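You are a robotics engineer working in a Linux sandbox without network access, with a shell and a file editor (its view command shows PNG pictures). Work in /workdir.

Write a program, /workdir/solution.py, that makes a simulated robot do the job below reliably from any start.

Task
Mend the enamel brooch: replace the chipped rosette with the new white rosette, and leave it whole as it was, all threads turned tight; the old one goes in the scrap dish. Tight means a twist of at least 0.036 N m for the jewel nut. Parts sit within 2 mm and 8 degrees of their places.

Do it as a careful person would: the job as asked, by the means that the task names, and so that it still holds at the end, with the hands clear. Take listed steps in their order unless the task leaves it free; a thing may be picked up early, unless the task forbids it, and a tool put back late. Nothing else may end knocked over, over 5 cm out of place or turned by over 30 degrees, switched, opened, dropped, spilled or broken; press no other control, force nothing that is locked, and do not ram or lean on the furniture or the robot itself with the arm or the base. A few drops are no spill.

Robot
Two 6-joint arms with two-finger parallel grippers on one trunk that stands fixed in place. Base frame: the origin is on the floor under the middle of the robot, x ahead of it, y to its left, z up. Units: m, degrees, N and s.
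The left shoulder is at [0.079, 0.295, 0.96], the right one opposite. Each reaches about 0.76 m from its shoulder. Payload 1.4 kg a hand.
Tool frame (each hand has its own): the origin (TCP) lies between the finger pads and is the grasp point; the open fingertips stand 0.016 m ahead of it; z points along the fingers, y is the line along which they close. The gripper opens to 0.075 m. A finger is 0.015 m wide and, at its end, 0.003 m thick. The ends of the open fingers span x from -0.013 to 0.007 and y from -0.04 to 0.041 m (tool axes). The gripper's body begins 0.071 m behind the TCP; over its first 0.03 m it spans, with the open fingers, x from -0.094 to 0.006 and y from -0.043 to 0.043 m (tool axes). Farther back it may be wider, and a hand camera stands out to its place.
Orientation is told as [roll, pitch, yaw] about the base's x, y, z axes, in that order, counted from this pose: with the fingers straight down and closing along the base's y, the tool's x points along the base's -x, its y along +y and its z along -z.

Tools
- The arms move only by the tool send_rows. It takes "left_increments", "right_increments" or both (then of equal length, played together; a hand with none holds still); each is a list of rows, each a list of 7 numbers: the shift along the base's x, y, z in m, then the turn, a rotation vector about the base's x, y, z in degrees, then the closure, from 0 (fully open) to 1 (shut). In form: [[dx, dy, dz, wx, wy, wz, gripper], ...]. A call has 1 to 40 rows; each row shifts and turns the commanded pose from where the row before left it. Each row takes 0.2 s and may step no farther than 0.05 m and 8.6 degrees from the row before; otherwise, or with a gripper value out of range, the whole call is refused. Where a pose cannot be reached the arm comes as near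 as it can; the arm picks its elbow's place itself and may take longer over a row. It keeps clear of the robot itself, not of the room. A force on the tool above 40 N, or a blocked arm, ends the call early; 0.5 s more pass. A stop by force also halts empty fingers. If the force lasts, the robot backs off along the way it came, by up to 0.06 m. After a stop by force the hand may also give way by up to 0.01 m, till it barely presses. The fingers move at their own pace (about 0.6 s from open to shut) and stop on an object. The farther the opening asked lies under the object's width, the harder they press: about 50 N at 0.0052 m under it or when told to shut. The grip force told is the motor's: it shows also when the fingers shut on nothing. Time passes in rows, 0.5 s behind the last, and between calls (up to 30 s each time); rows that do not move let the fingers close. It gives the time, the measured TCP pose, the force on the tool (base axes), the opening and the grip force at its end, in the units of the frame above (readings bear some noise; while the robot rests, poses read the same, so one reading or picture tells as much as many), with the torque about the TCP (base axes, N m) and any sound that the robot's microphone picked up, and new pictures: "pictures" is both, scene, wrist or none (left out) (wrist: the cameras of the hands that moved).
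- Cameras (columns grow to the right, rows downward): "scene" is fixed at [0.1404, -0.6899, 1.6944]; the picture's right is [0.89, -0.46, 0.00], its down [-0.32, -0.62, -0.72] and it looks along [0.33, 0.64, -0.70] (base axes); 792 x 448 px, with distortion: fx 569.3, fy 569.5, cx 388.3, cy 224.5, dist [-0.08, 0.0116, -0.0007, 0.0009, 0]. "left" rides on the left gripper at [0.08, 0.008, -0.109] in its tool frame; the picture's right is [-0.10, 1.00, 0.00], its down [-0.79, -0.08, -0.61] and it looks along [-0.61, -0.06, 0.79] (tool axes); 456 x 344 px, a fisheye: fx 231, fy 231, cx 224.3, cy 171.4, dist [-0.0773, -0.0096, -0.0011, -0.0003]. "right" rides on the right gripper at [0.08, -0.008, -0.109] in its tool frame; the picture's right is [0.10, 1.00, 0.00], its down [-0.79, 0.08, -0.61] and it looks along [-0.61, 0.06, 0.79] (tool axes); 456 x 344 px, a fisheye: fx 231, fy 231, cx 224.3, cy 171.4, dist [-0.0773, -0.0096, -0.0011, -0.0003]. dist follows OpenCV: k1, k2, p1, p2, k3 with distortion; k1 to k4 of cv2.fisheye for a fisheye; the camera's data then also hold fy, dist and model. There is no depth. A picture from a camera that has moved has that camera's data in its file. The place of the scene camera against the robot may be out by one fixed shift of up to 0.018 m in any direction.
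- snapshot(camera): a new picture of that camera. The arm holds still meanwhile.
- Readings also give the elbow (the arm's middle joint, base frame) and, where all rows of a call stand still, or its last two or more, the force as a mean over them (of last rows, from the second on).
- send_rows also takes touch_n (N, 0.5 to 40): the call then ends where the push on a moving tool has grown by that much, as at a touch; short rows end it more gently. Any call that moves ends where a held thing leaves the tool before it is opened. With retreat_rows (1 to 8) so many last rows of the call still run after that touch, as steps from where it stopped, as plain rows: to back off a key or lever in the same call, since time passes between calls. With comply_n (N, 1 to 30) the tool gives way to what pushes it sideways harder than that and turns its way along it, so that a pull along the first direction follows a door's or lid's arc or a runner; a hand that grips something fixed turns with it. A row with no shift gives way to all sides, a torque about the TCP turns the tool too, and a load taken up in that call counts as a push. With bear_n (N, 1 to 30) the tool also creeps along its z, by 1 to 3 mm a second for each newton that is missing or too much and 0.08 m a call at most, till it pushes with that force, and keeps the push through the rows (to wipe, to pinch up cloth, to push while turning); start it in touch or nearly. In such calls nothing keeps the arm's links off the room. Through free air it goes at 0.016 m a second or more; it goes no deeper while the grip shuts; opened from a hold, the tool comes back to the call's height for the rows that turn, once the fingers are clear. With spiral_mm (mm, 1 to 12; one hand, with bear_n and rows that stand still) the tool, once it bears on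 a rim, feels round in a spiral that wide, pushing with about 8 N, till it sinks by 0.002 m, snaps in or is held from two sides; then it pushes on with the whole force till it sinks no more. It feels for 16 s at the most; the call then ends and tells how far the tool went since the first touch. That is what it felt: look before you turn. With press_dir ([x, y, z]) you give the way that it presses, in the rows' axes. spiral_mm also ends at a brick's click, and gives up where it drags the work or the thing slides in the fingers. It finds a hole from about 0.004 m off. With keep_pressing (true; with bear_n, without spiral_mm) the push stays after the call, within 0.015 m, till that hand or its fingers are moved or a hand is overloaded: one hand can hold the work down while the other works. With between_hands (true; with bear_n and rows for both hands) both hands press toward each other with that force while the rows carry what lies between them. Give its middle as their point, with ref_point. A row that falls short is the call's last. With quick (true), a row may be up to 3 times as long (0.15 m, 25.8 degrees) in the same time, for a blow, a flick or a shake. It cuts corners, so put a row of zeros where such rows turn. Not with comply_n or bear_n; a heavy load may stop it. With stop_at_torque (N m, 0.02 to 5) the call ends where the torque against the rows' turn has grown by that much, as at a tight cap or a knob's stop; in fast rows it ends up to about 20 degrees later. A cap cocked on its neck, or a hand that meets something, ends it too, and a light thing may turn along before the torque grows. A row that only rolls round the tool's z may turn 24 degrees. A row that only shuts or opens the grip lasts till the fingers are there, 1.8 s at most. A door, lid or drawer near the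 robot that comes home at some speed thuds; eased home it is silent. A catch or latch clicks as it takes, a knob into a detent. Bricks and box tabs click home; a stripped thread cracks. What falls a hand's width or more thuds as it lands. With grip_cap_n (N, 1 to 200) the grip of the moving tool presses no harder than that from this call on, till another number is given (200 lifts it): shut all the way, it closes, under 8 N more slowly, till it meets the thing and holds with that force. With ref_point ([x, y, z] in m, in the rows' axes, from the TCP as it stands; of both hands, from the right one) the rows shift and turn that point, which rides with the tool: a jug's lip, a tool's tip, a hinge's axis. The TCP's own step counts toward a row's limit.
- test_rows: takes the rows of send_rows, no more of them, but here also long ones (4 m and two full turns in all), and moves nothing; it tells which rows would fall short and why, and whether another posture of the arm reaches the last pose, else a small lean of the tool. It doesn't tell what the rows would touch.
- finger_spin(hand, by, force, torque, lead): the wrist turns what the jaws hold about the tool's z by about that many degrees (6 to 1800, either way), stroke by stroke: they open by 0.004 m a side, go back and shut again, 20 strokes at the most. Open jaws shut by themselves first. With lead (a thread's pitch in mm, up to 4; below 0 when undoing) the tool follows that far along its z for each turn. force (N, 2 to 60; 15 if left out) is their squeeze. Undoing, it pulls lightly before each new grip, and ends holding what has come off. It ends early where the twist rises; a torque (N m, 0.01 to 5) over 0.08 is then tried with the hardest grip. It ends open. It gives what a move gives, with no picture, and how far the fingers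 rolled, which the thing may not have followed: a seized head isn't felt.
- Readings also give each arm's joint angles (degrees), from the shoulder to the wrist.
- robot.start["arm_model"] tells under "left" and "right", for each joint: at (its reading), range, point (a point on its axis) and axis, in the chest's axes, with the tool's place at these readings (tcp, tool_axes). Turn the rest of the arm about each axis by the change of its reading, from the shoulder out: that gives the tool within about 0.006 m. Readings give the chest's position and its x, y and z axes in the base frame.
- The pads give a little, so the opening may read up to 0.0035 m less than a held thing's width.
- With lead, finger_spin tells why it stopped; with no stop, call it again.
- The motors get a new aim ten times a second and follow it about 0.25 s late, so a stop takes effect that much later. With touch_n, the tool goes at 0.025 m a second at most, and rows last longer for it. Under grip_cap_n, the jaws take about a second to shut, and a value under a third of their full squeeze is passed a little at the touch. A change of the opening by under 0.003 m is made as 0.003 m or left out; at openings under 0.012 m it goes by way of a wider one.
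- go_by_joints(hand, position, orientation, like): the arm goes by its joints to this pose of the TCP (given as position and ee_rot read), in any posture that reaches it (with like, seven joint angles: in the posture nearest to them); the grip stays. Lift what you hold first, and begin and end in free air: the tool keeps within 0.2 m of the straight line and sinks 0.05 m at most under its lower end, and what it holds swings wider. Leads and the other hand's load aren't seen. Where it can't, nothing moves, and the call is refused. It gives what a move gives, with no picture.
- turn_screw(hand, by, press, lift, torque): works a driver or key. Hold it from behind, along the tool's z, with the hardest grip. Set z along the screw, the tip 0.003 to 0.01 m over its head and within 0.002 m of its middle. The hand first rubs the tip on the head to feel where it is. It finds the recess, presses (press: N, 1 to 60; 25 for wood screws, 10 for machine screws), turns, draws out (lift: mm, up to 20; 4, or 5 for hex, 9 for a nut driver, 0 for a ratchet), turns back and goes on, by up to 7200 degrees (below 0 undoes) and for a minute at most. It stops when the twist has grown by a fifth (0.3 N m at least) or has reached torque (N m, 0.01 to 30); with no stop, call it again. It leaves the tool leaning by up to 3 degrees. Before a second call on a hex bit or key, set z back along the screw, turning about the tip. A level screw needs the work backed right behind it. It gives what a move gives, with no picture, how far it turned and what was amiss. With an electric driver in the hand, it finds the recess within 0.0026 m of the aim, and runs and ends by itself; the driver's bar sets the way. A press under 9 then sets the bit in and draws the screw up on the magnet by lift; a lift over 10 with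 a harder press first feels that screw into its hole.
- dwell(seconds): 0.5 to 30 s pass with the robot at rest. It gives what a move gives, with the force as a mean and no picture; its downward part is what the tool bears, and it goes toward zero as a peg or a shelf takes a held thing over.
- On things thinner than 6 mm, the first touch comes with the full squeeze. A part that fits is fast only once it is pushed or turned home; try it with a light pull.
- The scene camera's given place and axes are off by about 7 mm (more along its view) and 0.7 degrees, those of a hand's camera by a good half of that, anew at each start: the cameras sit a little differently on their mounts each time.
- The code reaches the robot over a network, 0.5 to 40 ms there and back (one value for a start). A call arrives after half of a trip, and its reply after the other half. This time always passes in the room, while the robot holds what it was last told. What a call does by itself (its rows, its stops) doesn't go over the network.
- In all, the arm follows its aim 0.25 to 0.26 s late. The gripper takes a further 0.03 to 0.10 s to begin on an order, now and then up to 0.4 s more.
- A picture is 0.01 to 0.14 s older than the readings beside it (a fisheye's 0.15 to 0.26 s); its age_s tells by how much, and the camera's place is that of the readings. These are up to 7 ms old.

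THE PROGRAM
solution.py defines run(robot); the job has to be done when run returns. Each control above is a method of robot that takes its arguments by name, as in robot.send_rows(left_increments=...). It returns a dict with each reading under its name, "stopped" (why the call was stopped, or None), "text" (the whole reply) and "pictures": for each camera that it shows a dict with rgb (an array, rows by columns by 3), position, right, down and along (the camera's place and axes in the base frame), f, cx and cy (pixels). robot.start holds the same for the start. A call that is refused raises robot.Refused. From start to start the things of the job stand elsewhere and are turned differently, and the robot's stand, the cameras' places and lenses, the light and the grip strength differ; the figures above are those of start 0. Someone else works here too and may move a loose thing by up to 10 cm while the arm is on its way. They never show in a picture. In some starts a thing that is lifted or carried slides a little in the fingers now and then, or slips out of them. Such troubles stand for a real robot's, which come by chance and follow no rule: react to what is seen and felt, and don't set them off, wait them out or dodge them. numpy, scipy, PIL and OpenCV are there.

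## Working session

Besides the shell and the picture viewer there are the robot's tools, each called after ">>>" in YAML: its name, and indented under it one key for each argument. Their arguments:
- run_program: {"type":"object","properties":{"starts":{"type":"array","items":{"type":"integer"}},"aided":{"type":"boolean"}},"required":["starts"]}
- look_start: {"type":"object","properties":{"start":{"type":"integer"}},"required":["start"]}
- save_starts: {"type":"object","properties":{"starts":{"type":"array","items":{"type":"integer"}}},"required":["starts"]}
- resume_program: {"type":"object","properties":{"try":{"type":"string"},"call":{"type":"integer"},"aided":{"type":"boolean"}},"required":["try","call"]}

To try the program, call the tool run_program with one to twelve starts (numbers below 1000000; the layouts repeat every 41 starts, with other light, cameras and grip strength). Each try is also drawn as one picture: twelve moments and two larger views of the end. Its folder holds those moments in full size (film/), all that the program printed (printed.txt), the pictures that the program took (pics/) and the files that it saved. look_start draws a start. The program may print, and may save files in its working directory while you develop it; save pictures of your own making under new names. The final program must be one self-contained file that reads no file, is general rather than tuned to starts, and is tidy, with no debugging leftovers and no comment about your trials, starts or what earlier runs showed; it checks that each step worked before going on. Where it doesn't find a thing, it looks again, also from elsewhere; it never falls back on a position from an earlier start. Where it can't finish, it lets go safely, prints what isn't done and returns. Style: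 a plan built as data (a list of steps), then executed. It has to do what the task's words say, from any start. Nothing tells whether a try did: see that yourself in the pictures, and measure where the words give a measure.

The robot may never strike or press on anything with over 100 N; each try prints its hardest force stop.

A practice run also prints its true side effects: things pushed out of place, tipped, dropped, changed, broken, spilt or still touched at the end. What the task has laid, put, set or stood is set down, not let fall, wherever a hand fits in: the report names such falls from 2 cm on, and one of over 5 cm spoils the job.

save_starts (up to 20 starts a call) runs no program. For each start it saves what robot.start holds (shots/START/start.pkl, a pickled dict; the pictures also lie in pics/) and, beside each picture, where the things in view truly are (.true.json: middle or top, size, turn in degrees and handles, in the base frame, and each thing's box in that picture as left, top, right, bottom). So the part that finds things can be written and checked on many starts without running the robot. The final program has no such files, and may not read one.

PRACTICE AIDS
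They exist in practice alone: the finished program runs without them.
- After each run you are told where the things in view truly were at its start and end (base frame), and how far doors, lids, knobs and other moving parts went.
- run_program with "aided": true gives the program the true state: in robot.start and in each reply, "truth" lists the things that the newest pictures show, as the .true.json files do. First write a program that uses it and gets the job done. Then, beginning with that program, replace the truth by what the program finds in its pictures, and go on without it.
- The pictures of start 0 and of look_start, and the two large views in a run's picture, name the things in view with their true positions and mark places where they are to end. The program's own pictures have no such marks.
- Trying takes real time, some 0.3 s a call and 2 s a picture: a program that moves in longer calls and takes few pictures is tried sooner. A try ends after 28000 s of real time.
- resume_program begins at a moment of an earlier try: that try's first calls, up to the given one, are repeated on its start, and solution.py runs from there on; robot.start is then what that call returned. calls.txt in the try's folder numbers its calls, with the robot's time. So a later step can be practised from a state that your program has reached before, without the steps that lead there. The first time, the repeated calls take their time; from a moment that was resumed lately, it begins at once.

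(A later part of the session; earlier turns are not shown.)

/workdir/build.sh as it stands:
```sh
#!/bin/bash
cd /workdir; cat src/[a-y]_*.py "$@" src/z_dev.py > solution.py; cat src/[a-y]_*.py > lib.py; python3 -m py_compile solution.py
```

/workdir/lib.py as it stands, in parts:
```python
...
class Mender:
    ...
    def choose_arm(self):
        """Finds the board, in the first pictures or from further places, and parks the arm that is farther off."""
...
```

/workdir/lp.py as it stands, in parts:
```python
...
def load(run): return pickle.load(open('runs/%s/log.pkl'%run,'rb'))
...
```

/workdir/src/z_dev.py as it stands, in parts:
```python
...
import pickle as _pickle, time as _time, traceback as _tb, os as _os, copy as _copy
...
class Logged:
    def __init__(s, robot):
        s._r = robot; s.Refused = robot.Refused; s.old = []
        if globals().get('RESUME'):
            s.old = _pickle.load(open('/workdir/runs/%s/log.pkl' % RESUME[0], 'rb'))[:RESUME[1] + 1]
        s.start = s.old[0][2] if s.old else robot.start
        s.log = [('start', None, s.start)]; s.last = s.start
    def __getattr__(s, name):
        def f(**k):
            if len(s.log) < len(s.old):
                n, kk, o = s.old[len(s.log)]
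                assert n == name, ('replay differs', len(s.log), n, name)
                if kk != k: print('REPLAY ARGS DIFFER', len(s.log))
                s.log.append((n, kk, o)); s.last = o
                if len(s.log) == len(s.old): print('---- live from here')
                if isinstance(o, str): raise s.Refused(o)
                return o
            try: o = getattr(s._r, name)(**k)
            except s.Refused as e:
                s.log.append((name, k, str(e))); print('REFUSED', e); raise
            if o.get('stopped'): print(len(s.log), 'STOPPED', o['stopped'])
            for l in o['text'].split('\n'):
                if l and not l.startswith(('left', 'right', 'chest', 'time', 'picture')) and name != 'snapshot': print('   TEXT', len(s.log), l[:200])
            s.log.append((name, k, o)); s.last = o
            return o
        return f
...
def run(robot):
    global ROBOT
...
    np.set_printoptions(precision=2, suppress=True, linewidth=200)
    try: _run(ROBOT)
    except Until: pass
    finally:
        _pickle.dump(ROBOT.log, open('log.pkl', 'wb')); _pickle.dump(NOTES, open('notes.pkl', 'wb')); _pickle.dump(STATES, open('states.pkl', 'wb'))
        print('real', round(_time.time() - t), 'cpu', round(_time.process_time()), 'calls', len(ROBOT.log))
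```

```bash
cd /workdir && cat src/c_board.py src/d_arm.py
```

```text
# ---------------------------------------------------------------- the board

MAT = np.array([.104, .244])            # half sizes of the grey mat
BOARD = np.array([.1093, .2497])        # half sizes of the wooden board under it
MAT_THICKNESS = .0013
PEGS = np.array([[-.04, .17], [.05, .095], [.05, .17], [-.04, .095]])
PEG_RADIUS, PEG_HEIGHT = .012, .008
BLOCK, BLOCK_HEIGHT = .024, .024        # half size and height of the block that holds the brooch
MAT_POINTS = np.array([[x, y, 0] for x in np.linspace(-.09, .09, 7) for y in np.linspace(-.22, .22, 15)])
BENCH_HEIGHTS = (.76, .72, .80, .68, .84)

# Colour mixes in which the edges of the mat, the board, a peg and the block are clean steps.
EDGE_MIXES = np.array([[1, 0, -.55], [0, -1, 0], [1, 0, -1], [1, 0, -1]], np.float32)
EDGE_WEIGHTS = np.array([1, 1, 2, 1.5])
EDGE_BLUR = np.array([-.45, .3, .2, .1])    # pixels by which blur shifts these edges


def board_edges(eye):
    """Points on the board's edges as seen from `eye`: place, rising side, direction and kind."""
    found = []

    def line(a, b, rising, kind, count):
        t = (np.arange(count)[:, None] + .5) / count
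        a, b = np.array(a, float), np.array(b, float)
        found.append((a + t * (b - a), np.tile(rising, (count, 1)), np.tile(unit(b - a), (count, 1)), [kind] * count))

    for s in (1, -1):
        for (x, y), kind in ((MAT, 0), (BOARD, 1)):
            for a, b, rising, count in (((s * x, -y), (s * x, y), (s, 0), 80), ((-x, s * y), (x, s * y), (0, s), 34)):
                beyond = np.dot(eye[:2] - a, rising) > 0
                if not (kind and beyond):
                    z = -MAT_THICKNESS * (kind or beyond)
                    line((*a, z), (*b, z), (*rising, 0), kind, count)
        if s * eye[0] > .06:
            line((s * BLOCK, -.022, 0), (s * BLOCK, .022, 0), (-s, 0, 0), 3, 20)
        if s * eye[1] > .06:
            line((-.022, s * BLOCK, 0), (.022, s * BLOCK, 0), (0, -s, 0), 3, 20)
    for peg in PEGS:
        away = np.arctan2(peg[1] - eye[1], peg[0] - eye[0])
        for angles, z in ((np.linspace(-1.4, 1.4, 16), PEG_HEIGHT), (np.pi + np.linspace(-1.3, 1.3, 6), 0)):
            u = ring(away + angles)
            found.append((np.r_[peg, z] + PEG_RADIUS * u, -u, np.cross(UP, u), [2] * len(u)))
    return [np.concatenate(column) for column in zip(*found)]


def track_board(picture, camera, guess, spread):
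    """Refines the camera's pose on the board's edges, given a guess and its covariance.

    Returns the pose, its information matrix and the share of the edge points that agree with it.
    """
    images = [picture.rgb @ mix for mix in EDGE_MIXES]
    noise = .6
    prior = np.linalg.inv(spread) * noise ** 2
    for reach, scale in ((7, 3), (5, 1.5), (3, 1), (2, .6), (2, .35), (1.5, .25)):
        points, rising, along, kind = board_edges(camera[:3, 3])
        uv, n = picture.edge_normals(camera, points, rising, along)
        seen = picture.shows(uv, picture.covered) & ((kind != 1) | (reach < 4))
        r, height = np.zeros((2, len(uv)))
        for k in np.unique(kind[seen]):
            these = seen & (kind == k)
            r[these], height[these] = peaks(*picture.slopes(images[k], uv[these], n[these], reach))
        r -= EDGE_BLUR[kind]
        good = height > np.where(kind == 3, 8, 12)
        if good.sum() < 25:
            return guess, np.zeros((6, 6)), 0.
        A = picture.jacobian(camera, points[good], n[good])
        x, H = robust_step(A, r[good], EDGE_WEIGHTS[kind[good]], scale, prior, untwist(camera @ inv(guess)))
        camera = twist(x) @ camera
    agree = np.zeros(len(uv), bool)
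    agree[good] = np.abs(r[good] - A @ x) < .7
    on_pegs = agree[seen & (kind == 2)]
    return camera, H / noise ** 2, min(agree[seen].mean(), on_pegs.mean() + .2 if len(on_pegs) > 15 else 1)


def pull_to_mat(picture, guess, start):
    """Draws a rough camera pose (`start` metres off) onto the mat's border and the pegs."""
    warmth = cv2.GaussianBlur(np.clip(picture.warmth(), 0, .28), (0, 0), .7)
    border = (warmth < .14) & grow(warmth >= .14, 1) & ~picture.hidden
    uv = np.argwhere(border)[:, ::-1].astype(float)
    n = unit(np.stack([cv2.Sobel(warmth, cv2.CV_32F, *d)[border] for d in ((1, 0), (0, 1))], 1))
    rays, beside = picture.rays(uv), picture.rays(uv + n)
    sides, half = np.array([[-1., 0], [1, 0], [0, -1], [0, 1]]), np.repeat(MAT, 2)
    at_eye = np.eye(6)
    at_eye[:3, 3:] = -np.cross(np.eye(3), guess[:3, 3]).T
    prior = at_eye.T @ np.diag([1 / .02 ** 2] * 3 + [1 / .08 ** 2] * 3) @ at_eye
    camera = guess
    for tolerance in np.geomspace(start, .002, 10):
        at = picture.on_plane(camera, rays)
        step = picture.on_plane(camera, beside) - at
        facing, k = unit(step), np.argmax(step @ sides.T, 1)
        rising = sides[k]
        off = (at * rising).sum(1) - half[k]
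        good = ((facing * rising).sum(1) > .9) & (np.abs(off) < 2 * tolerance)
        good &= (np.abs(at) < MAT + 2 * tolerance).all(1) & (np.linalg.norm(step, axis=1) < .008)
        points = np.c_[at - off[:, None] * rising, 0 * off]
        radial = picture.on_plane(camera, rays, PEG_HEIGHT / 2)[:, None] - PEGS[:3]
        miss = np.linalg.norm(radial + unit(facing)[:, None] * PEG_RADIUS, axis=2)
        j = np.argmin(miss, 1)
        on_peg = (miss.min(1) < 2 * tolerance + .003) & ~good
        points[on_peg] = np.c_[PEGS[j] - facing * PEG_RADIUS, 0 * off + PEG_HEIGHT / 2][on_peg]
        rising = np.where(on_peg[:, None], facing, rising)
        off = np.where(on_peg, np.maximum(miss.min(1) - .002, 0), off)
        good |= on_peg
        if good.sum() < 30:
            break
        rising = np.c_[rising, 0 * off][good]
        q, across = picture.edge_normals(camera, points[good], rising, np.cross(UP, rising))
        A, w = picture.jacobian(camera, points[good], across), 1 / (1 + (off[good] / tolerance) ** 2) ** 2
        r = ((uv[good] - q) * across).sum(1)
        x, _ = robust_step(A, r, w, 1e3, prior * (tolerance / .001) ** 2, untwist(camera @ inv(guess)))
        camera = twist(x) @ camera
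    return camera


def board_guesses(picture, camera):
    """Likely poses of the board in the frame in which the camera's pose is given, the best first."""
    cell, band = .006, .024
    grey = np.where(picture.warmth() < .14, 1., -1.).astype(np.float32) * ~picture.hidden
    x, y = np.meshgrid(np.arange(-.1, 1.1, cell), np.arange(-.8, .8, cell), indexing="ij")
    u = np.stack(np.meshgrid(*[np.arange(-50, 51) * cell] * 2, indexing="ij"), -1)
    found = []
    for height in BENCH_HEIGHTS:
        top = picture.sample(grey, picture.project(camera, np.stack([x, y, 0 * x + height], -1)), cv2.INTER_LINEAR)
        for yaw in range(-90, 90, 5):
            outside = (np.abs(u @ turn("z", yaw)[:2, :2]) - MAT).max(-1)
            template = np.select([outside < -band, outside < 0, outside < band], [.3, 1, -1.3], 0).astype(np.float32)
            score = cv2.filter2D(top, -1, template, borderType=cv2.BORDER_CONSTANT)
            best = np.unravel_index(np.argmax(score), score.shape)
            found.append((score[best] * (1 - abs(height - BENCH_HEIGHTS[0])), x[best], y[best], height, yaw))
    found.sort(reverse=True)
    return [shift(*f[1:4]) @ turn("z", f[4] + flip) for f in found[:6] for flip in (0, 180)]


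# ---------------------------------------------------------------- one arm

JOINTS = [0, 1, 3, 4, 5, 6]                             # the third of the seven readings is no joint
FRICTION = np.array([.45, 1.45, .8, .85, .85, .75])     # how far a joint trails its command
PULSE = np.array([.75, 2.3, 1.3, 1.15, 1.45, 1.15])     # the short push that just moves a joint
SCATTER = np.array([.07, .16, .25, .14, .06, .07])      # how far such a push may miss
BACKLASH = np.array([.15, .06, .06, .06, .08, .06])     # play between a motor and its link
STRAIGHT_ELBOW = 13.7                                   # the elbow's reading when the arm is stretched out
TIP = np.array([0., 0., .016])                          # between the fingertips, in the tool's frame
OPENING = .075


def grip_pose(point, yaw, lean=0.):
    """The tool's pose with its fingertips about `point`, leaning toward the camera's side."""
    return shift(*point) @ turn("z", yaw) @ turn("y", -lean) @ pose(FINGERS_DOWN) @ shift(*-TIP)


def hand_yaw(tool):
    return yaw_of(tool @ pose(FINGERS_DOWN))


class Arm:
    """Moves one arm by its joints against their friction, and tracks where it truly is on the board."""

    def __init__(self, robot, side):
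        self.robot, self.side = robot, side
        start, model = robot.start, robot.start["arm_model"][side]
        chest = pose(np.array(start["chest axes"]).T, start["chest position"])
        self.zero, self.limits = np.array(model["at"])[JOINTS], np.array(model["range"], float)[JOINTS]
        self.limits += np.array([[5, -5], [5, -5], [16, -5], [3, -3], [4, -4], [4, -4]])
        self.pivots = apply(chest, np.array(model["point"])[JOINTS])
        self.axes = unit(np.array(model["axis"])[JOINTS] @ chest[:3, :3].T)
        self.home = chest @ pose(Rotation.from_matrix(np.array(model["tool_axes"]).T).as_matrix(), model["tcp"])
        self.q = self.read_joints(start)
        self.reading, self.command, self.closure = start, self.q.copy(), 0.
        self.pulse, self.friction = PULSE, FRICTION     # both are learnt as the arm moves
        self.bias = np.zeros(6)                         # command less angle at which a joint is at rest
        self.base = np.eye(4)                           # the robot's base in the board's frame
        self.offset, self.play = np.zeros((2, 6))       # true joint angle less its reading
        self.doubt = None                               # covariance of base, offset and play
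        data = start["pictures"][side]
        axes = Rotation.from_matrix(np.array([data["right"], data["down"], data["along"]]).T)
        self.nominal_mount = inv(self.forward(self.q)) @ pose(axes.as_matrix(), data["position"])
        self.mount = self.nominal_mount
        self.finger_pictures = [Picture(data, self.opening)]

    # -- kinematics

    def chain(self, q):
        """The tool's pose at these joint angles, and each joint's twist."""
        T, twists = np.eye(4), []
        for axis, pivot, angle in zip(self.axes, self.pivots, np.radians(q - self.zero)):
            a, p = T[:3, :3] @ axis, apply(T, pivot)
            twists.append([p[1] * a[2] - p[2] * a[1], p[2] * a[0] - p[0] * a[2], p[0] * a[1] - p[1] * a[0], *a])
            R = cv2.Rodrigues(axis * angle)[0]
            T = T @ pose(R, pivot - R @ pivot)
        return T @ self.home, np.array(twists).T

    def forward(self, q):
        return self.chain(q)[0]

    def rates(self, q, point):
        """Motion of a point of the tool (metres) and the tool's turn (radians), per degree of each joint."""
        T, twists = self.chain(q)
        linear = twists[:3] + np.cross(twists[3:].T, apply(T, point)).T
        return T, np.radians(np.vstack([linear, twists[3:]]))

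    def read_joints(self, reading):
        """The joint angles, made finer with the help of the tool's pose."""
        q = np.array(reading[self.side + "_joint angles"])[JOINTS]
        T, J = self.rates(q, np.zeros(3))
        R = Rotation.from_euler("xyz", reading[self.side + "_ee_rot"], degrees=True).as_matrix() @ FINGERS_DOWN
        miss = np.r_[reading[self.side + "_position"] - T[:3, 3], rotvec(R @ T[:3, :3].T)]
        w = np.repeat([1e4, 1e3], 3)
        A = np.vstack([J * w[:, None], np.eye(6) / .06])
        return q + np.linalg.lstsq(A, np.r_[miss * w, np.zeros(6)], rcond=None)[0]

    def solve(self, target, near=None):
        """Joint readings at which the tool truly has this pose on the board, or None."""
        target = inv(self.base) @ target
        q = (self.q if near is None else near) + self.offset
        for _ in range(25):
            T, J = self.rates(q, np.zeros(3))
            miss = np.r_[target[:3, 3] - T[:3, 3], rotvec(target @ inv(T))]
            if np.abs(miss).max() < 1e-5:
                q = q - self.offset
                q[5] = wrap(q[5])
                return q if self.margin(q) >= 0 else None
            step = np.linalg.solve(J.T @ J + 1e-10 * np.eye(6), J.T @ miss)
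            step *= min(1, 30 / np.abs(step).max())
            q = q + step * min(1, .6 * (q[2] - STRAIGHT_ELBOW) / max(-step[2], 1e-6))
        return None

    def heading(self, point):
        """The direction in which the arm stretches out to a point of the board."""
        x, y, _ = point - apply(self.base, self.pivots[0])
        return np.degrees(np.arctan2(y, x))

    def ease(self, targets):
        """How many degrees the joints keep from their limits at these poses; negative if one is out of reach."""
        q, least = self.q, np.inf
        for target in targets:
            q = self.solve(target, q)
            if q is None:
                return -1.
            least = min(least, q[2] - self.limits[2, 0], 3 * self.margin(q))
        return least

    def margin(self, q):
        return min((q - self.limits[:, 0]).min(), (self.limits[:, 1] - q).min())

    @property
    def tool(self):
        """The tool's true pose on the board."""
        return self.base @ self.forward(self.q + self.offset + self.play)

    @property
    def tip(self):
        return apply(self.tool, TIP)

    @property
    def opening(self):
        return self.reading[self.side + "_gripper_width"]

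    # -- readings and pictures

    def note(self, reading):
        """Takes in a reply of the robot: the play follows the motors, and doubt grows with the way gone."""
        q = self.read_joints(reading)
        moved, self.q, self.reading = q - self.q, q, reading
        moved = moved * (np.abs(moved) > .05)
        self.play = np.clip(self.play - moved, np.minimum(self.play, -BACKLASH), np.maximum(self.play, BACKLASH))
        if self.doubt is not None:
            kept = np.exp(-np.abs(moved) / .5)
            self.play = np.where(kept < .3, np.clip(self.play, -BACKLASH, BACKLASH), self.play)
            keep = np.r_[np.ones(12), kept]
            growth = np.r_[np.zeros(6), .002 * np.abs(moved), .15 ** 2 * (1 - kept ** 2) + .02 ** 2]
            self.doubt = self.doubt * np.outer(keep, keep) + np.diag(growth)

    def jostled(self):
        """Allows for the loose board having been shifted by the hand."""
        self.doubt = self.doubt + np.diag(np.r_[.001, .001, 0, 0, 0, .008, np.zeros(12)] ** 2)

    def snapshot(self):
        picture = Picture(self.robot.snapshot(camera=self.side)["pictures"][self.side], self.opening)
        picture.hide_hand(self.mount, 4)
        return picture

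    def camera_rates(self):
        """The camera's twist on the board per unit of base, offset and play."""
        twists = self.chain(self.q + self.offset + self.play)[1]
        turns = self.base[:3, :3] @ twists[3:]
        joints = np.radians(np.vstack([self.base[:3, :3] @ twists[:3] + np.cross(self.base[:3, 3], turns.T).T, turns]))
        return np.hstack([np.eye(6), joints, joints])

    def register(self, picture):
        """Finds the board in a picture and corrects the arm's model by it. Tells whether that worked."""
        guess, J = self.tool @ self.mount, self.camera_rates()
        spread = J @ self.doubt @ J.T + np.diag([1e-4 ** 2] * 3 + [5e-4 ** 2] * 3)
        sure = np.sqrt(np.trace(spread[3:, 3:])) < .02
        best = None
        for start in (0, .012, .03) if sure else (.03, .012):
            camera = pull_to_mat(picture, guess, start) if start else guess
            result = track_board(picture, camera, guess, spread * (4 if start else 1))
            best = result if best is None or result[2] > best[2] else best
            if best[2] > .72:
                break
        camera, information, picture.share = best
        picture.camera = guess
        if picture.share < .55:
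            return False
        prior = np.linalg.inv(self.doubt)
        gain = self.doubt @ J.T @ np.linalg.inv(spread)
        picture.jump = untwist(inv(guess @ inv(self.mount)) @ camera @ inv(self.mount))
        for _ in range(3):
            x = gain @ untwist(camera @ inv(self.tool @ self.mount))
            self.base = twist(x[:6]) @ self.base
            self.offset, self.play = self.offset + x[6:12], self.play + x[12:]
        self.doubt = np.linalg.inv(prior + J.T @ information @ J)
        picture.camera = self.tool @ self.mount
        picture.doubt = J @ self.doubt @ J.T
        return True

    def find_board(self, picture):
        """Looks for the board anywhere in the picture."""
        best = (0, None)
        for board in board_guesses(picture, self.forward(self.q) @ self.mount):
            self.start_tracking(inv(board))
            self.register(picture)
            best = max(best, (picture.share, board), key=lambda b: b[0])
            if picture.share > .8:
                return True
        self.start_tracking(inv(best[1]))
        return self.register(picture) and picture.share > .65

    def relocate(self, picture):
        """Finds the board near where it was or, failing that, anywhere; the arm's own errors stay known."""
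        known = self.base, self.offset, self.play, self.doubt
        self.doubt = self.doubt + np.diag(np.r_[.02, .02, 0, 0, 0, .1, np.zeros(12)] ** 2)
        if self.register(picture) and picture.share > .65 or self.find_board(picture):
            return True
        self.base, self.offset, self.play, self.doubt = known
        return False

    def calibrate(self):
        """Measures the camera's place on the hand again, with one more picture of the fingers."""
        self.finger_pictures.append(self.snapshot())
        self.mount, u = calibrate_mount(self.finger_pictures, self.nominal_mount)
        self.doubt = self.doubt + np.diag(np.r_[np.zeros(6), [.3] * 6, np.zeros(6)] ** 2)
        log("mount", (self.mount - self.nominal_mount)[:3, 3] * 1e3, u * 1e3)

    def start_tracking(self, base):
        self.base, self.offset, self.play = base, np.zeros(6), np.zeros(6)
        self.doubt = np.diag(np.r_[.03, .03, .03, .006, .006, .1, [2.] * 6, [.15] * 6] ** 2)

    # -- moving

    def send(self, commands, **options):
        """Runs through these joint commands, one row each (more where a row would be too long)."""
        rows, last = [], self.forward(self.command)
        for q in commands:
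            T = self.forward(q)
            step = np.r_[T[:3, 3] - last[:3, 3], np.degrees(rotvec(T @ inv(last)))]
            parts = int(max(np.linalg.norm(step[:3]) / .048, np.linalg.norm(step[3:]) / 8.4)) + 1
            rows += [[*map(float, step / parts), float(self.closure)]] * parts
            last = T
        for i in range(0, len(rows), 40):
            reply = self.robot.send_rows(**{self.side + "_increments": rows[i:i + 40]}, **options)
            self.note(reply)
            if reply["stopped"] or "out of reach" in reply["text"]:
                self.command = self.q.copy()
                raise Stopped(reply["stopped"] or "a move fell short")
        self.command = np.array(commands[-1], float)

    def follow(self, path, free=True, **options):
        """Moves through these joint angles, a row each, leading every joint by its friction."""
        path, start = np.array(path), self.q
        steps = np.diff(np.vstack([start, path]), axis=0)
        commands = list(path + self.bias + np.clip(steps / .08, -1, 1) * self.friction)
        self.send(commands + [commands[-1], path[-1] + self.bias], **options)
        if free:
            lag, most = path[-1] - self.q, self.friction + .6
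            self.command -= lag - np.clip(lag, -most, most)
            way = np.sign(steps[-1]) * (np.abs(steps[-2:]).min(0) > .08) * (np.abs(path[-1] - start) > 1.5)
            short = .2 * np.clip(lag * way, -1, 1)
            self.friction = np.clip(self.friction + short, .4 * FRICTION, 2 * FRICTION)
            self.bias = np.clip(self.bias + short * way, -1.5, 1.5)

    def line(self, target, speed=.02, point=TIP):
        """Joint angles that take a point of the tool straight to where the target pose has it, or None."""
        start = self.base @ self.forward(self.q + self.offset)
        a, b = apply(start, point), apply(target, point)
        ahead = self.heading((a + b) / 2)
        spin = wrap(hand_yaw(target) - ahead) - wrap(hand_yaw(start) - ahead)
        rest = rotvec(inv(turn("z", spin) @ start) @ target)
        count = int(1.25 * max(np.linalg.norm(b - a) / speed, (abs(spin) + np.degrees(np.linalg.norm(rest))) / 6.5)) + 2
        path, q = [], self.q
        for t in np.arange(1, count + 1) / count:
            t -= .1 * np.sin(2 * np.pi * t)
            R = (turn("z", t * spin) @ start @ twist(np.r_[0, 0, 0, t * rest]))[:3, :3]
            q = self.solve(pose(R, a + t * (b - a) - R @ point), q)
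            if q is None:
                return None
            path.append(q)
        return path

    def go(self, target, speed=.02, free=True, point=TIP, **options):
        path = self.line(target, speed, point)
        if path is None:
            end = self.solve(target)
            if end is None:
                raise Setback("the place is out of the arm's reach")
            path = np.linspace(self.q, end, int(np.abs(end - self.q).max() / 5) + 4)[1:]
        self.follow(path, free, **options)

    def nudge(self, change, free=True, harder=0.):
        """Turns joints by small angles with one short push each. Tells which of them stuck."""
        way, start = np.sign(change), self.q
        self.send([start + self.bias + way * (self.pulse + harder) + 1.25 * change, start + self.bias + change])
        moved = self.q - start
        stuck = (way != 0) & (np.abs(moved) < np.maximum(.04, .25 * np.abs(change)))
        if free:
            short = .35 * np.clip((change - moved) * way, -.5, .35) + .03 * stuck
            strayed = moved * (way == 0) * (np.abs(moved) > .2)
            self.pulse = np.clip(self.pulse + short, .4 * PULSE, 2 * PULSE)
            self.bias = np.clip(self.bias + short * way - .5 * strayed, -1.5, 1.5)
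        return stuck

    def miss(self, target, point=TIP):
        """Shift of a point of the tool, and turn of the tool, that are still needed."""
        tool = self.tool
        return np.r_[apply(target, point) - apply(tool, point), np.degrees(rotvec(target @ inv(tool)))]

    def is_near(self, target, across, height, angle=1.5, point=TIP):
        miss = np.abs(self.miss(target, point))
        return np.hypot(*miss[:2]) < across and miss[2] < height and miss[3:].max() < angle

    def creep(self, target, across, height, angle=1., point=TIP, free=True, stride=.004, tries=6):
        """Nudges the tool to the target, a short stride up or down at a time. Gives up where it is blocked."""
        tolerance = np.array([across, across, height, angle, angle, angle])
        harder, stalls = np.zeros(6), 0
        for _ in range(tries + int(abs(self.miss(target, point)[2]) / stride * 1.5)):
            if self.is_near(target, across, height, angle, point):
                return True
            miss = self.miss(target, point)
            miss[2] = np.clip(miss[2], -stride * (np.hypot(*miss[:2]) < across + .0015), stride)
            J = self.rates(self.q + self.offset, point)[1]
            J = np.vstack([self.base[:3, :3] @ J[:3], np.degrees(self.base[:3, :3] @ J[3:])])
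            change = fewest_joints(J / tolerance[:, None], miss / tolerance)
            change *= np.abs(change) > .02
            if not change.any():
                break
            slack = np.clip(self.play + np.sign(change) * BACKLASH, -2 * BACKLASH, 2 * BACKLASH)
            before = self.tip[2]
            stuck = self.nudge(np.clip(change + slack * (slack * change > 0), -2, 2), free, harder)
            if not free:
                harder = np.minimum((harder + .15 * PULSE) * stuck, .4 * PULSE)
                stalls = (stalls + 1) * (miss[2] < -height and self.tip[2] - before > .3 * miss[2])
                if stalls == 3:
                    break
        return False

    def set_opening(self, width):
        self.closure = float(np.clip(1 - width / OPENING, 0, 1))
        if abs(width - self.opening) > .002:
            self.send([self.command] * 2)

    def shut(self, squeeze):
        self.closure = 1.
        self.send([self.command] * 4, grip_cap_n=squeeze)

    def hover(self, x, y, lean=0.):
        """Moves the hand at its present height to a place in the robot's own frame."""
        self.start_tracking(np.eye(4))
        self.go(grip_pose([x, y, self.tip[2]], 0, lean))

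    def park(self):
        """Moves the hand out of the other arm's way."""
        self.hover(.27, 1.05 * self.pivots[0, 1])


def fewest_joints(J, miss):
    """Joint changes that cancel most of the miss; each joint used costs its own scatter."""
    best = (np.inf, None)
    for code in range(1, 64):
        used = (code >> np.arange(6)) & 1 > 0
        A = J[:, used]
        x = np.linalg.solve(A.T @ A + .3 * np.eye(A.shape[1]), A.T @ miss)
        left = np.abs(A @ x - miss)
        cost = (left ** 2 + 20 * np.maximum(left - .7, 0) ** 2).sum()
        cost += (A ** 2).sum(0) @ (SCATTER[used] ** 2 + (.15 * x) ** 2)
        if cost < best[0]:
            change = np.zeros(6)
            change[used] = x
            best = (cost, change)
    return best[1]
```

```bash
cd /workdir && cat src/e_parts.py; cat sm.sh seg.sh ty.py ov.py; ls runs | tail -20
```

```text
# ---------------------------------------------------------------- what the things look like

CELL = .002
GRID = np.stack(np.meshgrid(np.arange(-.2, .14, CELL), np.arange(-.35, .35, CELL), indexing="ij"), -1)


def top_view(picture, image, z, covered):
    """An image as seen from above on the plane at height z, and which of its cells truly show."""
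    pixels = picture.project(picture.camera, np.dstack([GRID, np.full(GRID.shape[:2], z)]))
    return picture.sample(image, pixels, cv2.INTER_LINEAR), picture.shows(pixels, covered).astype(np.float32)


def mean_over(region, top, seen):
    """The mean of what shows in this region round each cell, and the share of the region that shows."""
    region = region.astype(np.float32) / region.sum()
    total, share = (cv2.filter2D(a, -1, region, borderType=cv2.BORDER_CONSTANT) for a in (top * seen, seen))
    return total / np.maximum(share, .05), share


def patch(half):
    return np.stack(np.meshgrid(*[np.arange(-int(half / CELL), int(half / CELL) + 1) * CELL] * 2, indexing="ij"), -1)


class Shape:
    """A thing with an outline. Its frame has the origin under its middle."""

    radius = height = face = 0.         # `face` is the height of its coloured surface
    period = 360.                       # the turn after which it looks the same
    mix = (1, 0, -1)                    # a colour mix that rises across its outline
    tint, least_tint = mix, 0           # a colour mix in which it stands out from other things

    def edges(self, eye):
        """Points of the outline, the direction in which the colour mix rises, and the edge's direction."""
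        raise NotImplementedError

    def corners(self):
        rim = 1.05 * self.radius * ring(np.arange(10) * np.pi / 5)
        return np.vstack([rim, rim + self.height * UP])

    def fit(self, picture, guess, sigma, covered, reach=4):
        """Refines a pose on the outline. Gives the pose and the share of the edge points that agree."""
        image, T, swell = picture.rgb @ np.array(self.mix, np.float32), guess, 0.
        prior = np.diag(1 / np.r_[sigma[:3], np.radians(sigma[3:]), .4] ** 2) * .5 ** 2
        for reach, scale in ((reach, reach / 2), (3, 1), (2, .6), (2, .4), (1.5, .3)):
            camera = inv(T) @ picture.camera
            points, rising, along = self.edges(camera[:3, 3])
            uv, n = picture.edge_normals(camera, points, rising, along)
            seen = picture.shows(uv, covered)
            if seen.sum() < 8:
                return guess, 0.
            r, rise = peaks(*picture.slopes(image, uv[seen] + swell * n[seen], n[seen], reach))
            good = rise > 10
            A = np.c_[-picture.jacobian(camera, points[seen], n[seen]), np.ones(len(r))]
            weights = good * rise ** 2 / (rise ** 2 + 20 ** 2)
            x, _ = robust_step(A, r, weights, scale, prior, np.r_[untwist(inv(guess) @ T), swell])
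            T, swell = T @ twist(x[:6]), swell + x[6]
        agree = good & (np.abs(r - A @ x) < .8) & (abs(swell) < 1.2)
        picture.dbg = (uv[seen], n[seen], r, agree, swell)
        return T, agree.sum() / max(seen.sum(), .4 * len(seen))

    def fit_any_turn(self, picture, guess, sigma, covered):
        turns = np.array([0, .25, -.25, .5]) * self.period if self.period < 360 else [0]
        fits = [self.fit(picture, guess @ turn("z", angle), sigma, covered, 5) for angle in turns]
        return max(fits, key=lambda found: found[1])

    def likely_places(self, picture, covered, count=5):
        """Rays from the camera toward the spots that have most nearly this thing's colour and size."""
        top, seen = top_view(picture, picture.rgb @ np.array(self.tint, np.float32), self.face + .004, covered)
        r = np.linalg.norm(patch(self.radius + .012), axis=-1)
        inside, share = mean_over(r < .9 * self.radius, top, seen)
        score = (inside - mean_over((r > self.radius + .002) & (r < self.radius + .011), top, seen)[0]) * (share > .6)
        for _ in range(count):
            best = np.unravel_index(np.argmax(score), score.shape)
            if score[best] > self.least_tint:
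                yield np.r_[GRID[best], self.face + .004] - picture.camera[:3, 3]
            score[np.linalg.norm(GRID - GRID[best], axis=-1) < self.radius + .004] = 0


class Rosette(Shape):
    height, face, least_tint = .0056, .0037, 15

    def __init__(self, radius, petals, mix, tint):
        self.radius, self.petals, self.period, self.mix, self.tint = radius, petals, 360 / petals, mix, tint
        self.middle = radius / (1 + np.sin(np.pi / petals))     # of the round end of a petal

    def edges(self, eye):
        petal, angle = np.meshgrid(np.arange(self.petals) * 2 * np.pi / self.petals, np.linspace(-1.35, 1.35, 9))
        u = ring((petal + angle).ravel())
        points = self.middle * ring(petal.ravel()) + (self.radius - self.middle - .0006) * u + self.face * UP
        return points, -u, np.cross(UP, u)


class Nut(Shape):
    """The nut, told by its red jewel."""

    radius, height, face = .007, .0125, .009
    mix, tint, least_tint = (1, -1.8, .6), (1, -1.3, 0), 35
    circles = np.array([[.0059, .0077], [.0034, .0125]])        # radius and height

    def edges(self, eye):
        u = ring(np.arange(28) * np.pi / 14)
        rings = self.circles[:, :1, None] * u + self.circles[:, 1:, None] * UP
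        shadow = eye + (rings - eye) * eye[2] / (eye[2] - rings[..., 2:])
        return rings[np.argmax((shadow * u).sum(-1), 0), np.arange(len(u))], -u, np.cross(UP, u)


class Back(Shape):
    """The brooch's back, told by its two leaves. Its origin is where the first rosette lies."""

    mix = (-.6, 1, -.4)
    leaf = np.array([[-.0155, .005], [-.0252, .0063], [-.0343, .0147], [-.0393, .0276], [-.0257, .0267],
                     [-.0142, .0208], [-.0105, .0125]])

    def edges(self, eye):
        t = np.linspace(.15, .85, 5)[:, None, None]
        a, b = self.leaf[:-1], self.leaf[1:]
        points = np.c_[(a + t * (b - a)).reshape(-1, 2), np.full(5 * len(a), -.001)]
        along = np.c_[np.tile(unit(b - a), (5, 1)), np.zeros(5 * len(a))]
        return [np.vstack([v, v * [1, -1, 1]]) for v in (points, np.cross(along, UP), along)]

    def corners(self):
        half = np.c_[np.vstack([self.leaf, [[.006, .016], [.016, .006]]]), np.zeros(len(self.leaf) + 2)]
        return np.vstack([half, half * [1, -1, 1]])


class Dish(Shape):
    half, height, floor = np.array([.05, .055]), .018, .004

    def corners(self):
        return np.array([[x * self.half[0], y * self.half[1], z]
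                         for x in (-1, 1) for y in (-1, 1) for z in (0, self.height)])

    def find(self, picture, covered):
        """The likeliest pose of the shiny dish, whose rim is busy and whose floor is plain, and its score."""
        grey = np.log(cv2.GaussianBlur(picture.rgb[..., 1], (0, 0), .6) + 20)
        top, seen = top_view(picture, grey, .009, grow(picture.warmth() > .2, 2) & ~covered)
        seen, bare = (cv2.erode(a, np.ones((3, 3))) for a in (seen, top_view(picture, grey, .009, covered)[1]))
        slope = [cv2.Sobel(top, cv2.CV_32F, *d) / 8 * bare for d in ((0, 1), (1, 0))]
        busy = np.minimum(np.hypot(*slope), .08)
        best = (0, None)
        for yaw in range(-90, 90, 6):
            axes = turn("z", yaw)[:2, :2]
            u = patch(.08) @ axes
            floor, share = mean_over((np.abs(u) < self.half - .018).all(-1), busy, seen)
            score = (share > .4) * 1.
            for k in (0, 1):
                across = np.minimum(np.abs(slope[0] * axes[0, k] + slope[1] * axes[1, k]), .08).astype(np.float32)
                for s in (1, -1):
                    side = (np.abs(s * u[..., k] - self.half[k] + .003) < .0045) & (np.abs(u[..., 1 - k]) < .043)
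                    rim, share = mean_over(side, across, seen)
                    score *= np.where(share > .3, np.maximum(rim - floor, 0), .006) ** .25
            cell = np.unravel_index(np.argmax(score), score.shape)
            best = max(best, (score[cell], shift(*GRID[cell]) @ turn("z", yaw)), key=lambda b: b[0])
        return best[1], best[0]


WHITE = Rosette(.029, 8, (0, .2, .8), (0, .2, .8))
PINK = Rosette(.0219, 6, (.5, -1, .5), (.3, -1, .7))
YELLOW = Rosette(.0148, 6, (0, 1, -1), (-.3, 1, -.9))
NUT, BACK, DISH = Nut(), Back(), Dish()
#!/bin/bash
# sm.sh RUNNUMBER [pattern]
for d in /workdir/runs/$1_start*; do echo "#### $(basename $d)"; grep -E "${2:-=====|Setback|touch|strokes|pull|take|STOPPED|Stopped|mended|laid|tight|real|Error|pushed}" $d/printed.txt | grep -v "^      " | sed -e 's/ \+/ /g' -e 's/===== /=/' | cut -c1-${3:-90} | tr '\n' ';'; echo; done
#!/bin/bash
# seg.sh RUN from to [grep -v pattern]
awk -v a=$2 -v b=$3 '{ if ($1 ~ /^[0-9]+$/) n=$1; if (n>=a && n<=b) print }' /workdir/runs/$1/printed.txt | grep -vE "${4:-XXXX}" | sed -E -e 's/ +/ /g' -e 's/\[ /[/g' -e 's/ \| board.*//' | cut -c1-${5:-150}
import sys,pickle,numpy as np
run,a,b=sys.argv[1],int(sys.argv[2]),int(sys.argv[3])
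L=pickle.load(open(f'runs/{run}/log.pkl','rb')); last=None
B=np.array([t for t in L[0][2]['truth'] if t['name']=='brooch board'][0]['centre'])-[0,0,.007]
for i in range(a,min(b+1,len(L))):
    n,k,o=L[i]
    if isinstance(o,dict) and o.get('truth'):
        s=' | '.join('%s %s y%d t%s'%(t['name'].split()[-1 if t['name'].startswith(('brooch','scrap')) else 0],np.round((t['centre']-B)*1e3).astype(int).tolist(),t.get('yaw'),t.get('tilt')) for w in sys.argv[4].split(',') for t in o['truth'] if t['name'].startswith(w) and 'centre' in t)
        if s!=last: print(i,s)
        last=s
# ov.py RUN cols scale idx,.. : pictures with the board model and things drawn at the estimated camera
import sys,pickle,numpy as np,cv2
from lib import *
run,cols,scale,idx=sys.argv[1],int(sys.argv[2]),float(sys.argv[3]),[int(i) for i in sys.argv[4].split(',')]
crop=eval(sys.argv[5]) if len(sys.argv)>5 else None
L=pickle.load(open(f'runs/{run}/log.pkl','rb')); N={n:k for n,a,k in pickle.load(open(f'runs/{run}/notes.pkl','rb')) if a[0]=='look'}
shapes={'back':BACK,'chipped rosette':WHITE,'new rosette':WHITE,'pink rosette':PINK,'yellow rosette':YELLOW,'jewel nut':NUT}
ims=[]
for i in idx:
    o=L[i][2]; side=[s for s in o['pictures'] if s!='scene'][0]; P=Picture(o['pictures'][side],.05)
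    im=cv2.resize(o['pictures'][side]['rgb'][...,::-1],None,fx=scale,fy=scale,interpolation=cv2.INTER_CUBIC)
    def dots(pts,c):
        for u in P.project(cam,pts): cv2.circle(im,tuple(np.round((u+.5)*scale-.5).astype(int).tolist()),1,c,-1)
    if i in N:
        cam=N[i]['camera']; dots(board_edges(cam[:3,3])[0],(0,255,0))
        for k,T in N[i]['things'].items():
            if T is None: continue
            if k=='dish': dots(apply(T,DISH.corners()),(255,0,255))
            else: dots(apply(T,shapes[k].edges(apply(inv(T),cam[:3,3]))[0][::2]),(255,0,0))
    if crop: im=im[int(crop[1]*scale):int(crop[3]*scale),int(crop[0]*scale):int(crop[2]*scale)].copy()
    cv2.putText(im,str(i),(5,20),0,.7,(0,0,255),2); ims.append(im)
while len(ims)%cols: ims.append(0*ims[0])
cv2.imwrite('my/v.png',np.vstack([np.hstack(ims[r:r+cols]) for r in range(0,len(ims),cols)]))
015_start2
016_start2
017_start2
018_start2
019_start2
020_start2
021_start2
022_start2
023_start2
024_start2
025_start16
025_start2
025_start24
025_start7
026_start10
026_start15
026_start16
026_start2
026_start24
026_start7
```

```bash
cd /workdir && cp -r src src_ctx5 && python3 - <<'E'
s=open('src/z_dev.py').read()
s=s.replace("class Logged:","""import builtins as _b
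_DEV = [None]
def print(*a, **k):
    if _DEV[0]: _b.print(*a, file=_DEV[0], **k); _DEV[0].flush()
    if not _DEV[0] or str(a[0]).startswith(('Setback', 'Stopped', 'The brooch', 'real')): _b.print(*a, **k)
class Logged:""",1)
s=s.replace("    ROBOT = Logged(robot); t = _time.time()","    _DEV[0] = open('dev.txt', 'w'); ROBOT = Logged(robot); t = _time.time()")
open('src/z_dev.py','w').write(s)
E
sed -i 's#\$d/printed.txt#$(ls $d/dev.txt $d/printed.txt 2>/dev/null | head -1)#' sm.sh
sed -i 's#/workdir/runs/\$1/printed.txt#$(ls /workdir/runs/$1/dev.txt /workdir/runs/$1/printed.txt 2>/dev/null | head -1)#' seg.sh
./build.sh; cat runs/026_start10/printed.txt | head -30; cat runs/026_start10/calls.txt | head; cat replay.py; ls runs/026_start10 shots/10
```

```text
0 ===== choose_arm 
      jewel [ 0  0 50] y-90 t0 | yellow [ 0  0 41] y-90 t0 | pink [ 0  0 35] y-90 t0 | chipped [ 0  0 30] y-90 t0 | new [-40  95  11] y-80 t0 | back [-11   0  32] y-90 t0 | board [0 0 7] y-90 t0 | dish [  20 -160    9] y-90 t0
Setback: the place is out of the arm's reach
Setback: the place is out of the arm's reach
Setback: the place is out of the arm's reach
Setback: the place is out of the arm's reach
Setback: the place is out of the arm's reach
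Setback: the place is out of the arm's reach
Stopped, as the place is out of the arm's reach. Not done: find the board; measure the brooch and find the new rosette and the dish; feel the mat; unscrew the jewel nut and lay it aside; lay the yellow rosette aside; lay the pink rosette aside; put the chipped rosette in the scrap dish; put the new rosette on the post; put the pink rosette on the post; put the yellow rosette on the post; start the jewel nut on its thread; turn the jewel nut tight; check the brooch and take the hand clear.
real 4 cpu 4 calls 1
import sys,pickle,io,contextlib,os,numpy as np
def replay(run,hook=None,sol=None,quiet=True):
    f=sol or ('/workdir/runs/%s/solution.py'%run if os.path.exists('/workdir/runs/%s/solution.py'%run) else '/workdir/runs/%s/sol.py'%run)
    g={'__name__':'x'}; exec(compile(open(f).read(),f,'exec'),g)
    g['RESUME']=(run,10**6)
    class Robot:
        class Refused(Exception): pass
        def __getattr__(s,n): raise g['Until']
    if hook: hook(g)
    cwd=os.getcwd(); os.makedirs('/tmp/rp',exist_ok=True); os.chdir('/tmp/rp')
    try:
        with contextlib.redirect_stdout(io.StringIO() if quiet else sys.stdout): g['run'](Robot())
    except Exception as e: print('ended',repr(e))
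    os.chdir(cwd); return g
def sends(run):
    D=[]
    def hook(g):
        A=g['Arm']; send=A.send; nudge=A.nudge
        def s2(self,commands,**o):
            d=dict(i=len(g['ROBOT'].log),side=self.side,q0=self.q.copy(),c0=self.command.copy(),cmds=np.array(commands),bias=self.bias.copy(),pulse=self.pulse.copy(),fr=self.friction.copy(),nudge=getattr(self,'_n',None),closure=self.closure,z=self.tip[2],play=self.play.copy())
            self._n=None; r=send(self,commands,**o); d['q1']=self.q.copy(); d['ok']=r; d['t']=self.reading['time']; d['F']=np.r_[self.reading[self.side+'_ft_force'],self.reading[self.side+'_wrist_torque']]; D.append(d); return r
        def n2(self,change,free=True,harder=0.):
            self._n=(change.copy(),free,harder+0*change); return nudge(self,change,free,harder)
        A.send=s2; A.nudge=n2
    replay(run,hook); return D
if __name__=='__main__':
    D=sends(sys.argv[1]); pickle.dump(D,open('runs/%s/sends.pkl'%sys.argv[1],'wb')); print(len(D))
runs/026_start10:
film
film.png
log.pkl
notes.pkl
pics
printed.txt
solution.py
states.pkl

shots/10:
pics
start.pklcat: runs/026_start10/calls.txt: No such file or directory
```

```bash
cd /workdir && cat > t7.py <<'E'
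import pickle,sys,numpy as np,traceback,glob
import lib
from lib import *
lib.log=lambda *a:None
np.set_printoptions(precision=2,suppress=True,linewidth=200)
class R:
    class Refused(Exception):pass
    def send_rows(s,**k): raise StopIteration
for n in sorted(int(p.split('/')[1]) for p in glob.glob('shots/*/start.pkl')):
    r=R(); r.start=pickle.load(open(f'shots/{n}/start.pkl','rb'))
    m=Mender(r)
    try: m.choose_arm(); print(n,'done')
    except StopIteration:
        tb=traceback.extract_tb(sys.exc_info()[2]); print(n,'moves',tb[1].line, r.start['left_position'],r.start['right_position'],r.start['left_joint angles'])
    except Trouble as e:
        tb=traceback.extract_tb(sys.exc_info()[2]); print(n,'FAIL',tb[1].line, r.start['left_position'],r.start['right_position'],r.start['left_joint angles'])
E
time python3 t7.py
```

```text
0 moves idle.park() [0.3292, 0.2185, 0.9931] [0.2632, -0.0719, 0.9931] [14.5, 11.2, 0.0, 89.2, 79.4, 89.9, 14.4]
1 moves idle.park() [0.2708, 0.0397, 0.9946] [0.3183, -0.2327, 0.9933] [45.9, 20.3, 0.0, 77.2, 82.0, 90.5, 45.3]
2 moves idle.park() [0.3042, 0.1333, 0.9937] [0.3063, -0.1289, 0.994] [29.7, 13.0, 0.0, 86.9, 79.7, 89.2, 29.2]
3 moves idle.park() [0.3029, 0.1353, 0.9937] [0.2547, -0.0916, 1.0203] [29.7, 12.8, 0.0, 87.2, 79.8, 89.5, 28.9]
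4 moves idle.park() [0.3026, 0.2562, 0.9927] [0.2649, -0.0633, 0.9933] [9.0, 3.7, 0.0, 97.8, 78.3, 90.5, 8.9]
5 moves idle.park() [0.29, 0.1652, 0.9932] [0.2647, -0.0648, 0.994] [26.1, 7.0, 0.0, 94.1, 78.6, 89.6, 25.6]
6 moves idle.park() [0.3057, 0.2485, 0.9927] [0.2695, -0.027, 0.994] [9.6, 4.4, 0.0, 97.0, 78.2, 89.2, 9.3]
7 moves idle.park() [0.2693, 0.0486, 0.995] [0.3155, -0.2379, 0.9929] [45.0, 18.5, 0.0, 79.5, 81.5, 90.3, 44.4]
8 moves idle.park() [0.3035, 0.1383, 0.9945] [0.3042, -0.1458, 0.9962] [29.0, 12.4, 0.0, 87.5, 79.7, 89.3, 28.9]
9 moves idle.park() [0.2405, 0.1272, 1.032] [0.3065, -0.1281, 0.9936] [37.2, 3.1, 0.0, 89.6, 86.9, 89.3, 36.8]
10 FAIL idle.park() [0.2984, 0.1466, 0.9939] [0.2466, -0.1146, 1.0284] [28.2, 10.5, 0.0, 90.0, 79.1, 89.3, 27.7]
11 moves idle.park() [0.2885, 0.1675, 1.031] [0.3103, -0.1223, 0.9935] [25.6, 7.4, 0.0, 85.1, 87.1, 89.3, 25.3]
12 moves idle.park() [0.3084, 0.1222, 0.9942] [0.3068, -0.1416, 0.9961] [31.1, 15.2, 0.0, 84.0, 80.4, 89.4, 30.5]
13 moves idle.park() [0.2606, 0.0865, 0.9928] [0.2862, -0.1713, 0.9927] [41.4, 11.3, 0.0, 89.1, 79.3, 90.4, 40.9]
14 moves idle.park() [0.2995, 0.257, 0.9933] [0.2708, -0.0035, 0.9946] [8.3, 2.8, 0.0, 98.6, 78.1, 89.3, 8.1]
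15 moves idle.park() [0.3145, 0.3033, 0.9931] [0.2702, -0.0265, 0.994] [-0.8, 5.4, 0.0, 95.8, 78.4, 89.5, -1.9]
16 moves idle.park() [0.2717, 0.0325, 0.9951] [0.3111, -0.2421, 0.9931] [46.5, 21.5, 0.0, 75.3, 82.5, 90.4, 45.9]
17 moves idle.park() [0.2915, 0.161, 1.0173] [0.3061, -0.1266, 0.9936] [26.5, 8.2, 0.0, 87.3, 84.2, 89.4, 26.1]
18 moves idle.park() [0.286, 0.1718, 0.9931] [0.2667, -0.0492, 0.9943] [25.3, 5.6, 0.0, 95.7, 78.4, 89.7, 24.9]
19 FAIL idle.park() [0.2579, 0.0955, 1.0265] [0.3321, -0.2122, 0.9934] [40.4, 10.4, 0.0, 82.5, 86.8, 90.4, 40.1]
20 FAIL idle.park() [0.2951, 0.1541, 0.9937] [0.2576, -0.0871, 1.0261] [27.4, 9.1, 0.0, 91.6, 79.0, 89.5, 26.8]
21 moves idle.park() [0.2843, 0.2732, 1.0157] [0.2682, -0.0382, 0.994] [5.3, -0.4, 0.0, 96.8, 83.3, 89.3, 5.1]
22 moves idle.park() [0.294, 0.2613, 0.9925] [0.2692, -0.0301, 0.9944] [7.5, 1.8, 0.0, 100.0, 78.2, 89.2, 7.2]
23 moves idle.park() [0.304, 0.252, 0.9931] [0.2706, -0.0253, 0.9944] [9.2, 4.1, 0.0, 97.4, 78.3, 89.5, 9.0]
24 moves idle.park() [0.3266, 0.2237, 0.9931] [0.2652, -0.0532, 0.9939] [13.9, 10.2, 0.0, 90.4, 79.1, 90.1, 13.7]
25 moves idle.park() [0.3015, 0.1455, 0.9938] [0.3095, -0.1225, 0.9938] [28.6, 11.0, 0.0, 89.3, 79.1, 90.6, 29.3]
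26 moves idle.park() [0.2648, 0.0697, 0.9934] [0.3043, -0.1328, 0.9934] [43.1, 14.6, 0.0, 84.9, 80.2, 90.4, 42.4]
27 moves idle.park() [0.2692, 0.0527, 0.9945] [0.2986, -0.2579, 1.0267] [44.7, 17.8, 0.0, 80.5, 81.1, 90.6, 43.9]
28 moves idle.park() [0.2668, 0.0632, 0.9943] [0.2859, -0.1703, 0.9931] [43.7, 15.7, 0.0, 83.3, 80.4, 90.6, 43.0]
29 moves idle.park() [0.2714, 0.0307, 0.9954] [0.3049, -0.2505, 0.9934] [46.7, 22.0, 0.0, 74.7, 82.8, 90.3, 46.1]
30 moves idle.park() [0.2941, 0.1579, 0.9935] [0.3139, -0.1127, 0.994] [27.2, 8.5, 0.0, 92.4, 78.8, 90.1, 26.7]
31 moves idle.park() [0.2663, 0.0634, 0.9947] [0.3244, -0.2252, 0.9928] [43.6, 15.7, 0.0, 83.3, 80.6, 90.4, 43.0]
32 moves idle.park() [0.2582, 0.085, 0.9938] [0.2884, -0.1683, 1.0259] [41.4, 11.1, 0.0, 89.2, 79.4, 89.6, 40.7]
33 moves idle.park() [0.3135, 0.1103, 0.994] [0.2964, -0.1515, 1.017] [32.3, 17.7, 0.0, 80.9, 81.0, 89.4, 31.7]
34 moves idle.park() [0.3065, 0.1366, 0.9932] [0.2612, -0.0841, 0.9929] [29.7, 13.1, 0.0, 86.8, 79.7, 90.6, 29.1]
35 moves idle.park() [0.286, 0.1733, 0.9927] [0.2677, -0.0451, 0.9943] [25.2, 5.4, 0.0, 96.0, 78.2, 90.0, 24.6]
36 moves idle.park() [0.319, 0.2314, 0.9931] [0.2561, -0.0896, 0.9938] [12.5, 8.3, 0.0, 92.7, 78.9, 89.5, 12.4]
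37 moves idle.park() [0.3181, 0.2371, 0.993] [0.2663, -0.0486, 0.9936] [12.0, 7.5, 0.0, 93.5, 78.5, 90.4, 11.6]
38 moves idle.park() [0.2675, 0.0617, 0.9941] [0.2942, -0.1562, 0.9932] [43.7, 16.1, 0.0, 82.8, 80.5, 90.5, 43.1]
39 FAIL idle.park() [0.2591, 0.0881, 1.0273] [0.2963, -0.1553, 0.9928] [41.3, 11.7, 0.0, 80.8, 87.1, 90.2, 40.6]
40 moves idle.park() [0.2928, 0.1597, 0.993] [0.3068, -0.1414, 0.9956] [26.8, 8.1, 0.0, 92.9, 78.7, 89.8, 26.3]
41 moves idle.park() [0.294, 0.1595, 0.9931] [0.2644, -0.0572, 0.9938] [26.9, 8.5, 0.0, 92.4, 78.9, 90.2, 26.6]
43 moves idle.park() [0.3066, 0.1338, 0.9934] [0.3099, -0.1204, 0.9944] [29.9, 13.5, 0.0, 86.3, 79.7, 90.2, 29.5]
84 moves idle.park() [0.2967, 0.1545, 0.9929] [0.3077, -0.1248, 0.9943] [27.4, 9.4, 0.0, 91.4, 78.9, 90.1, 27.1]
real	0m23.360s
user	0m22.639s
sys	0m0.372s
```

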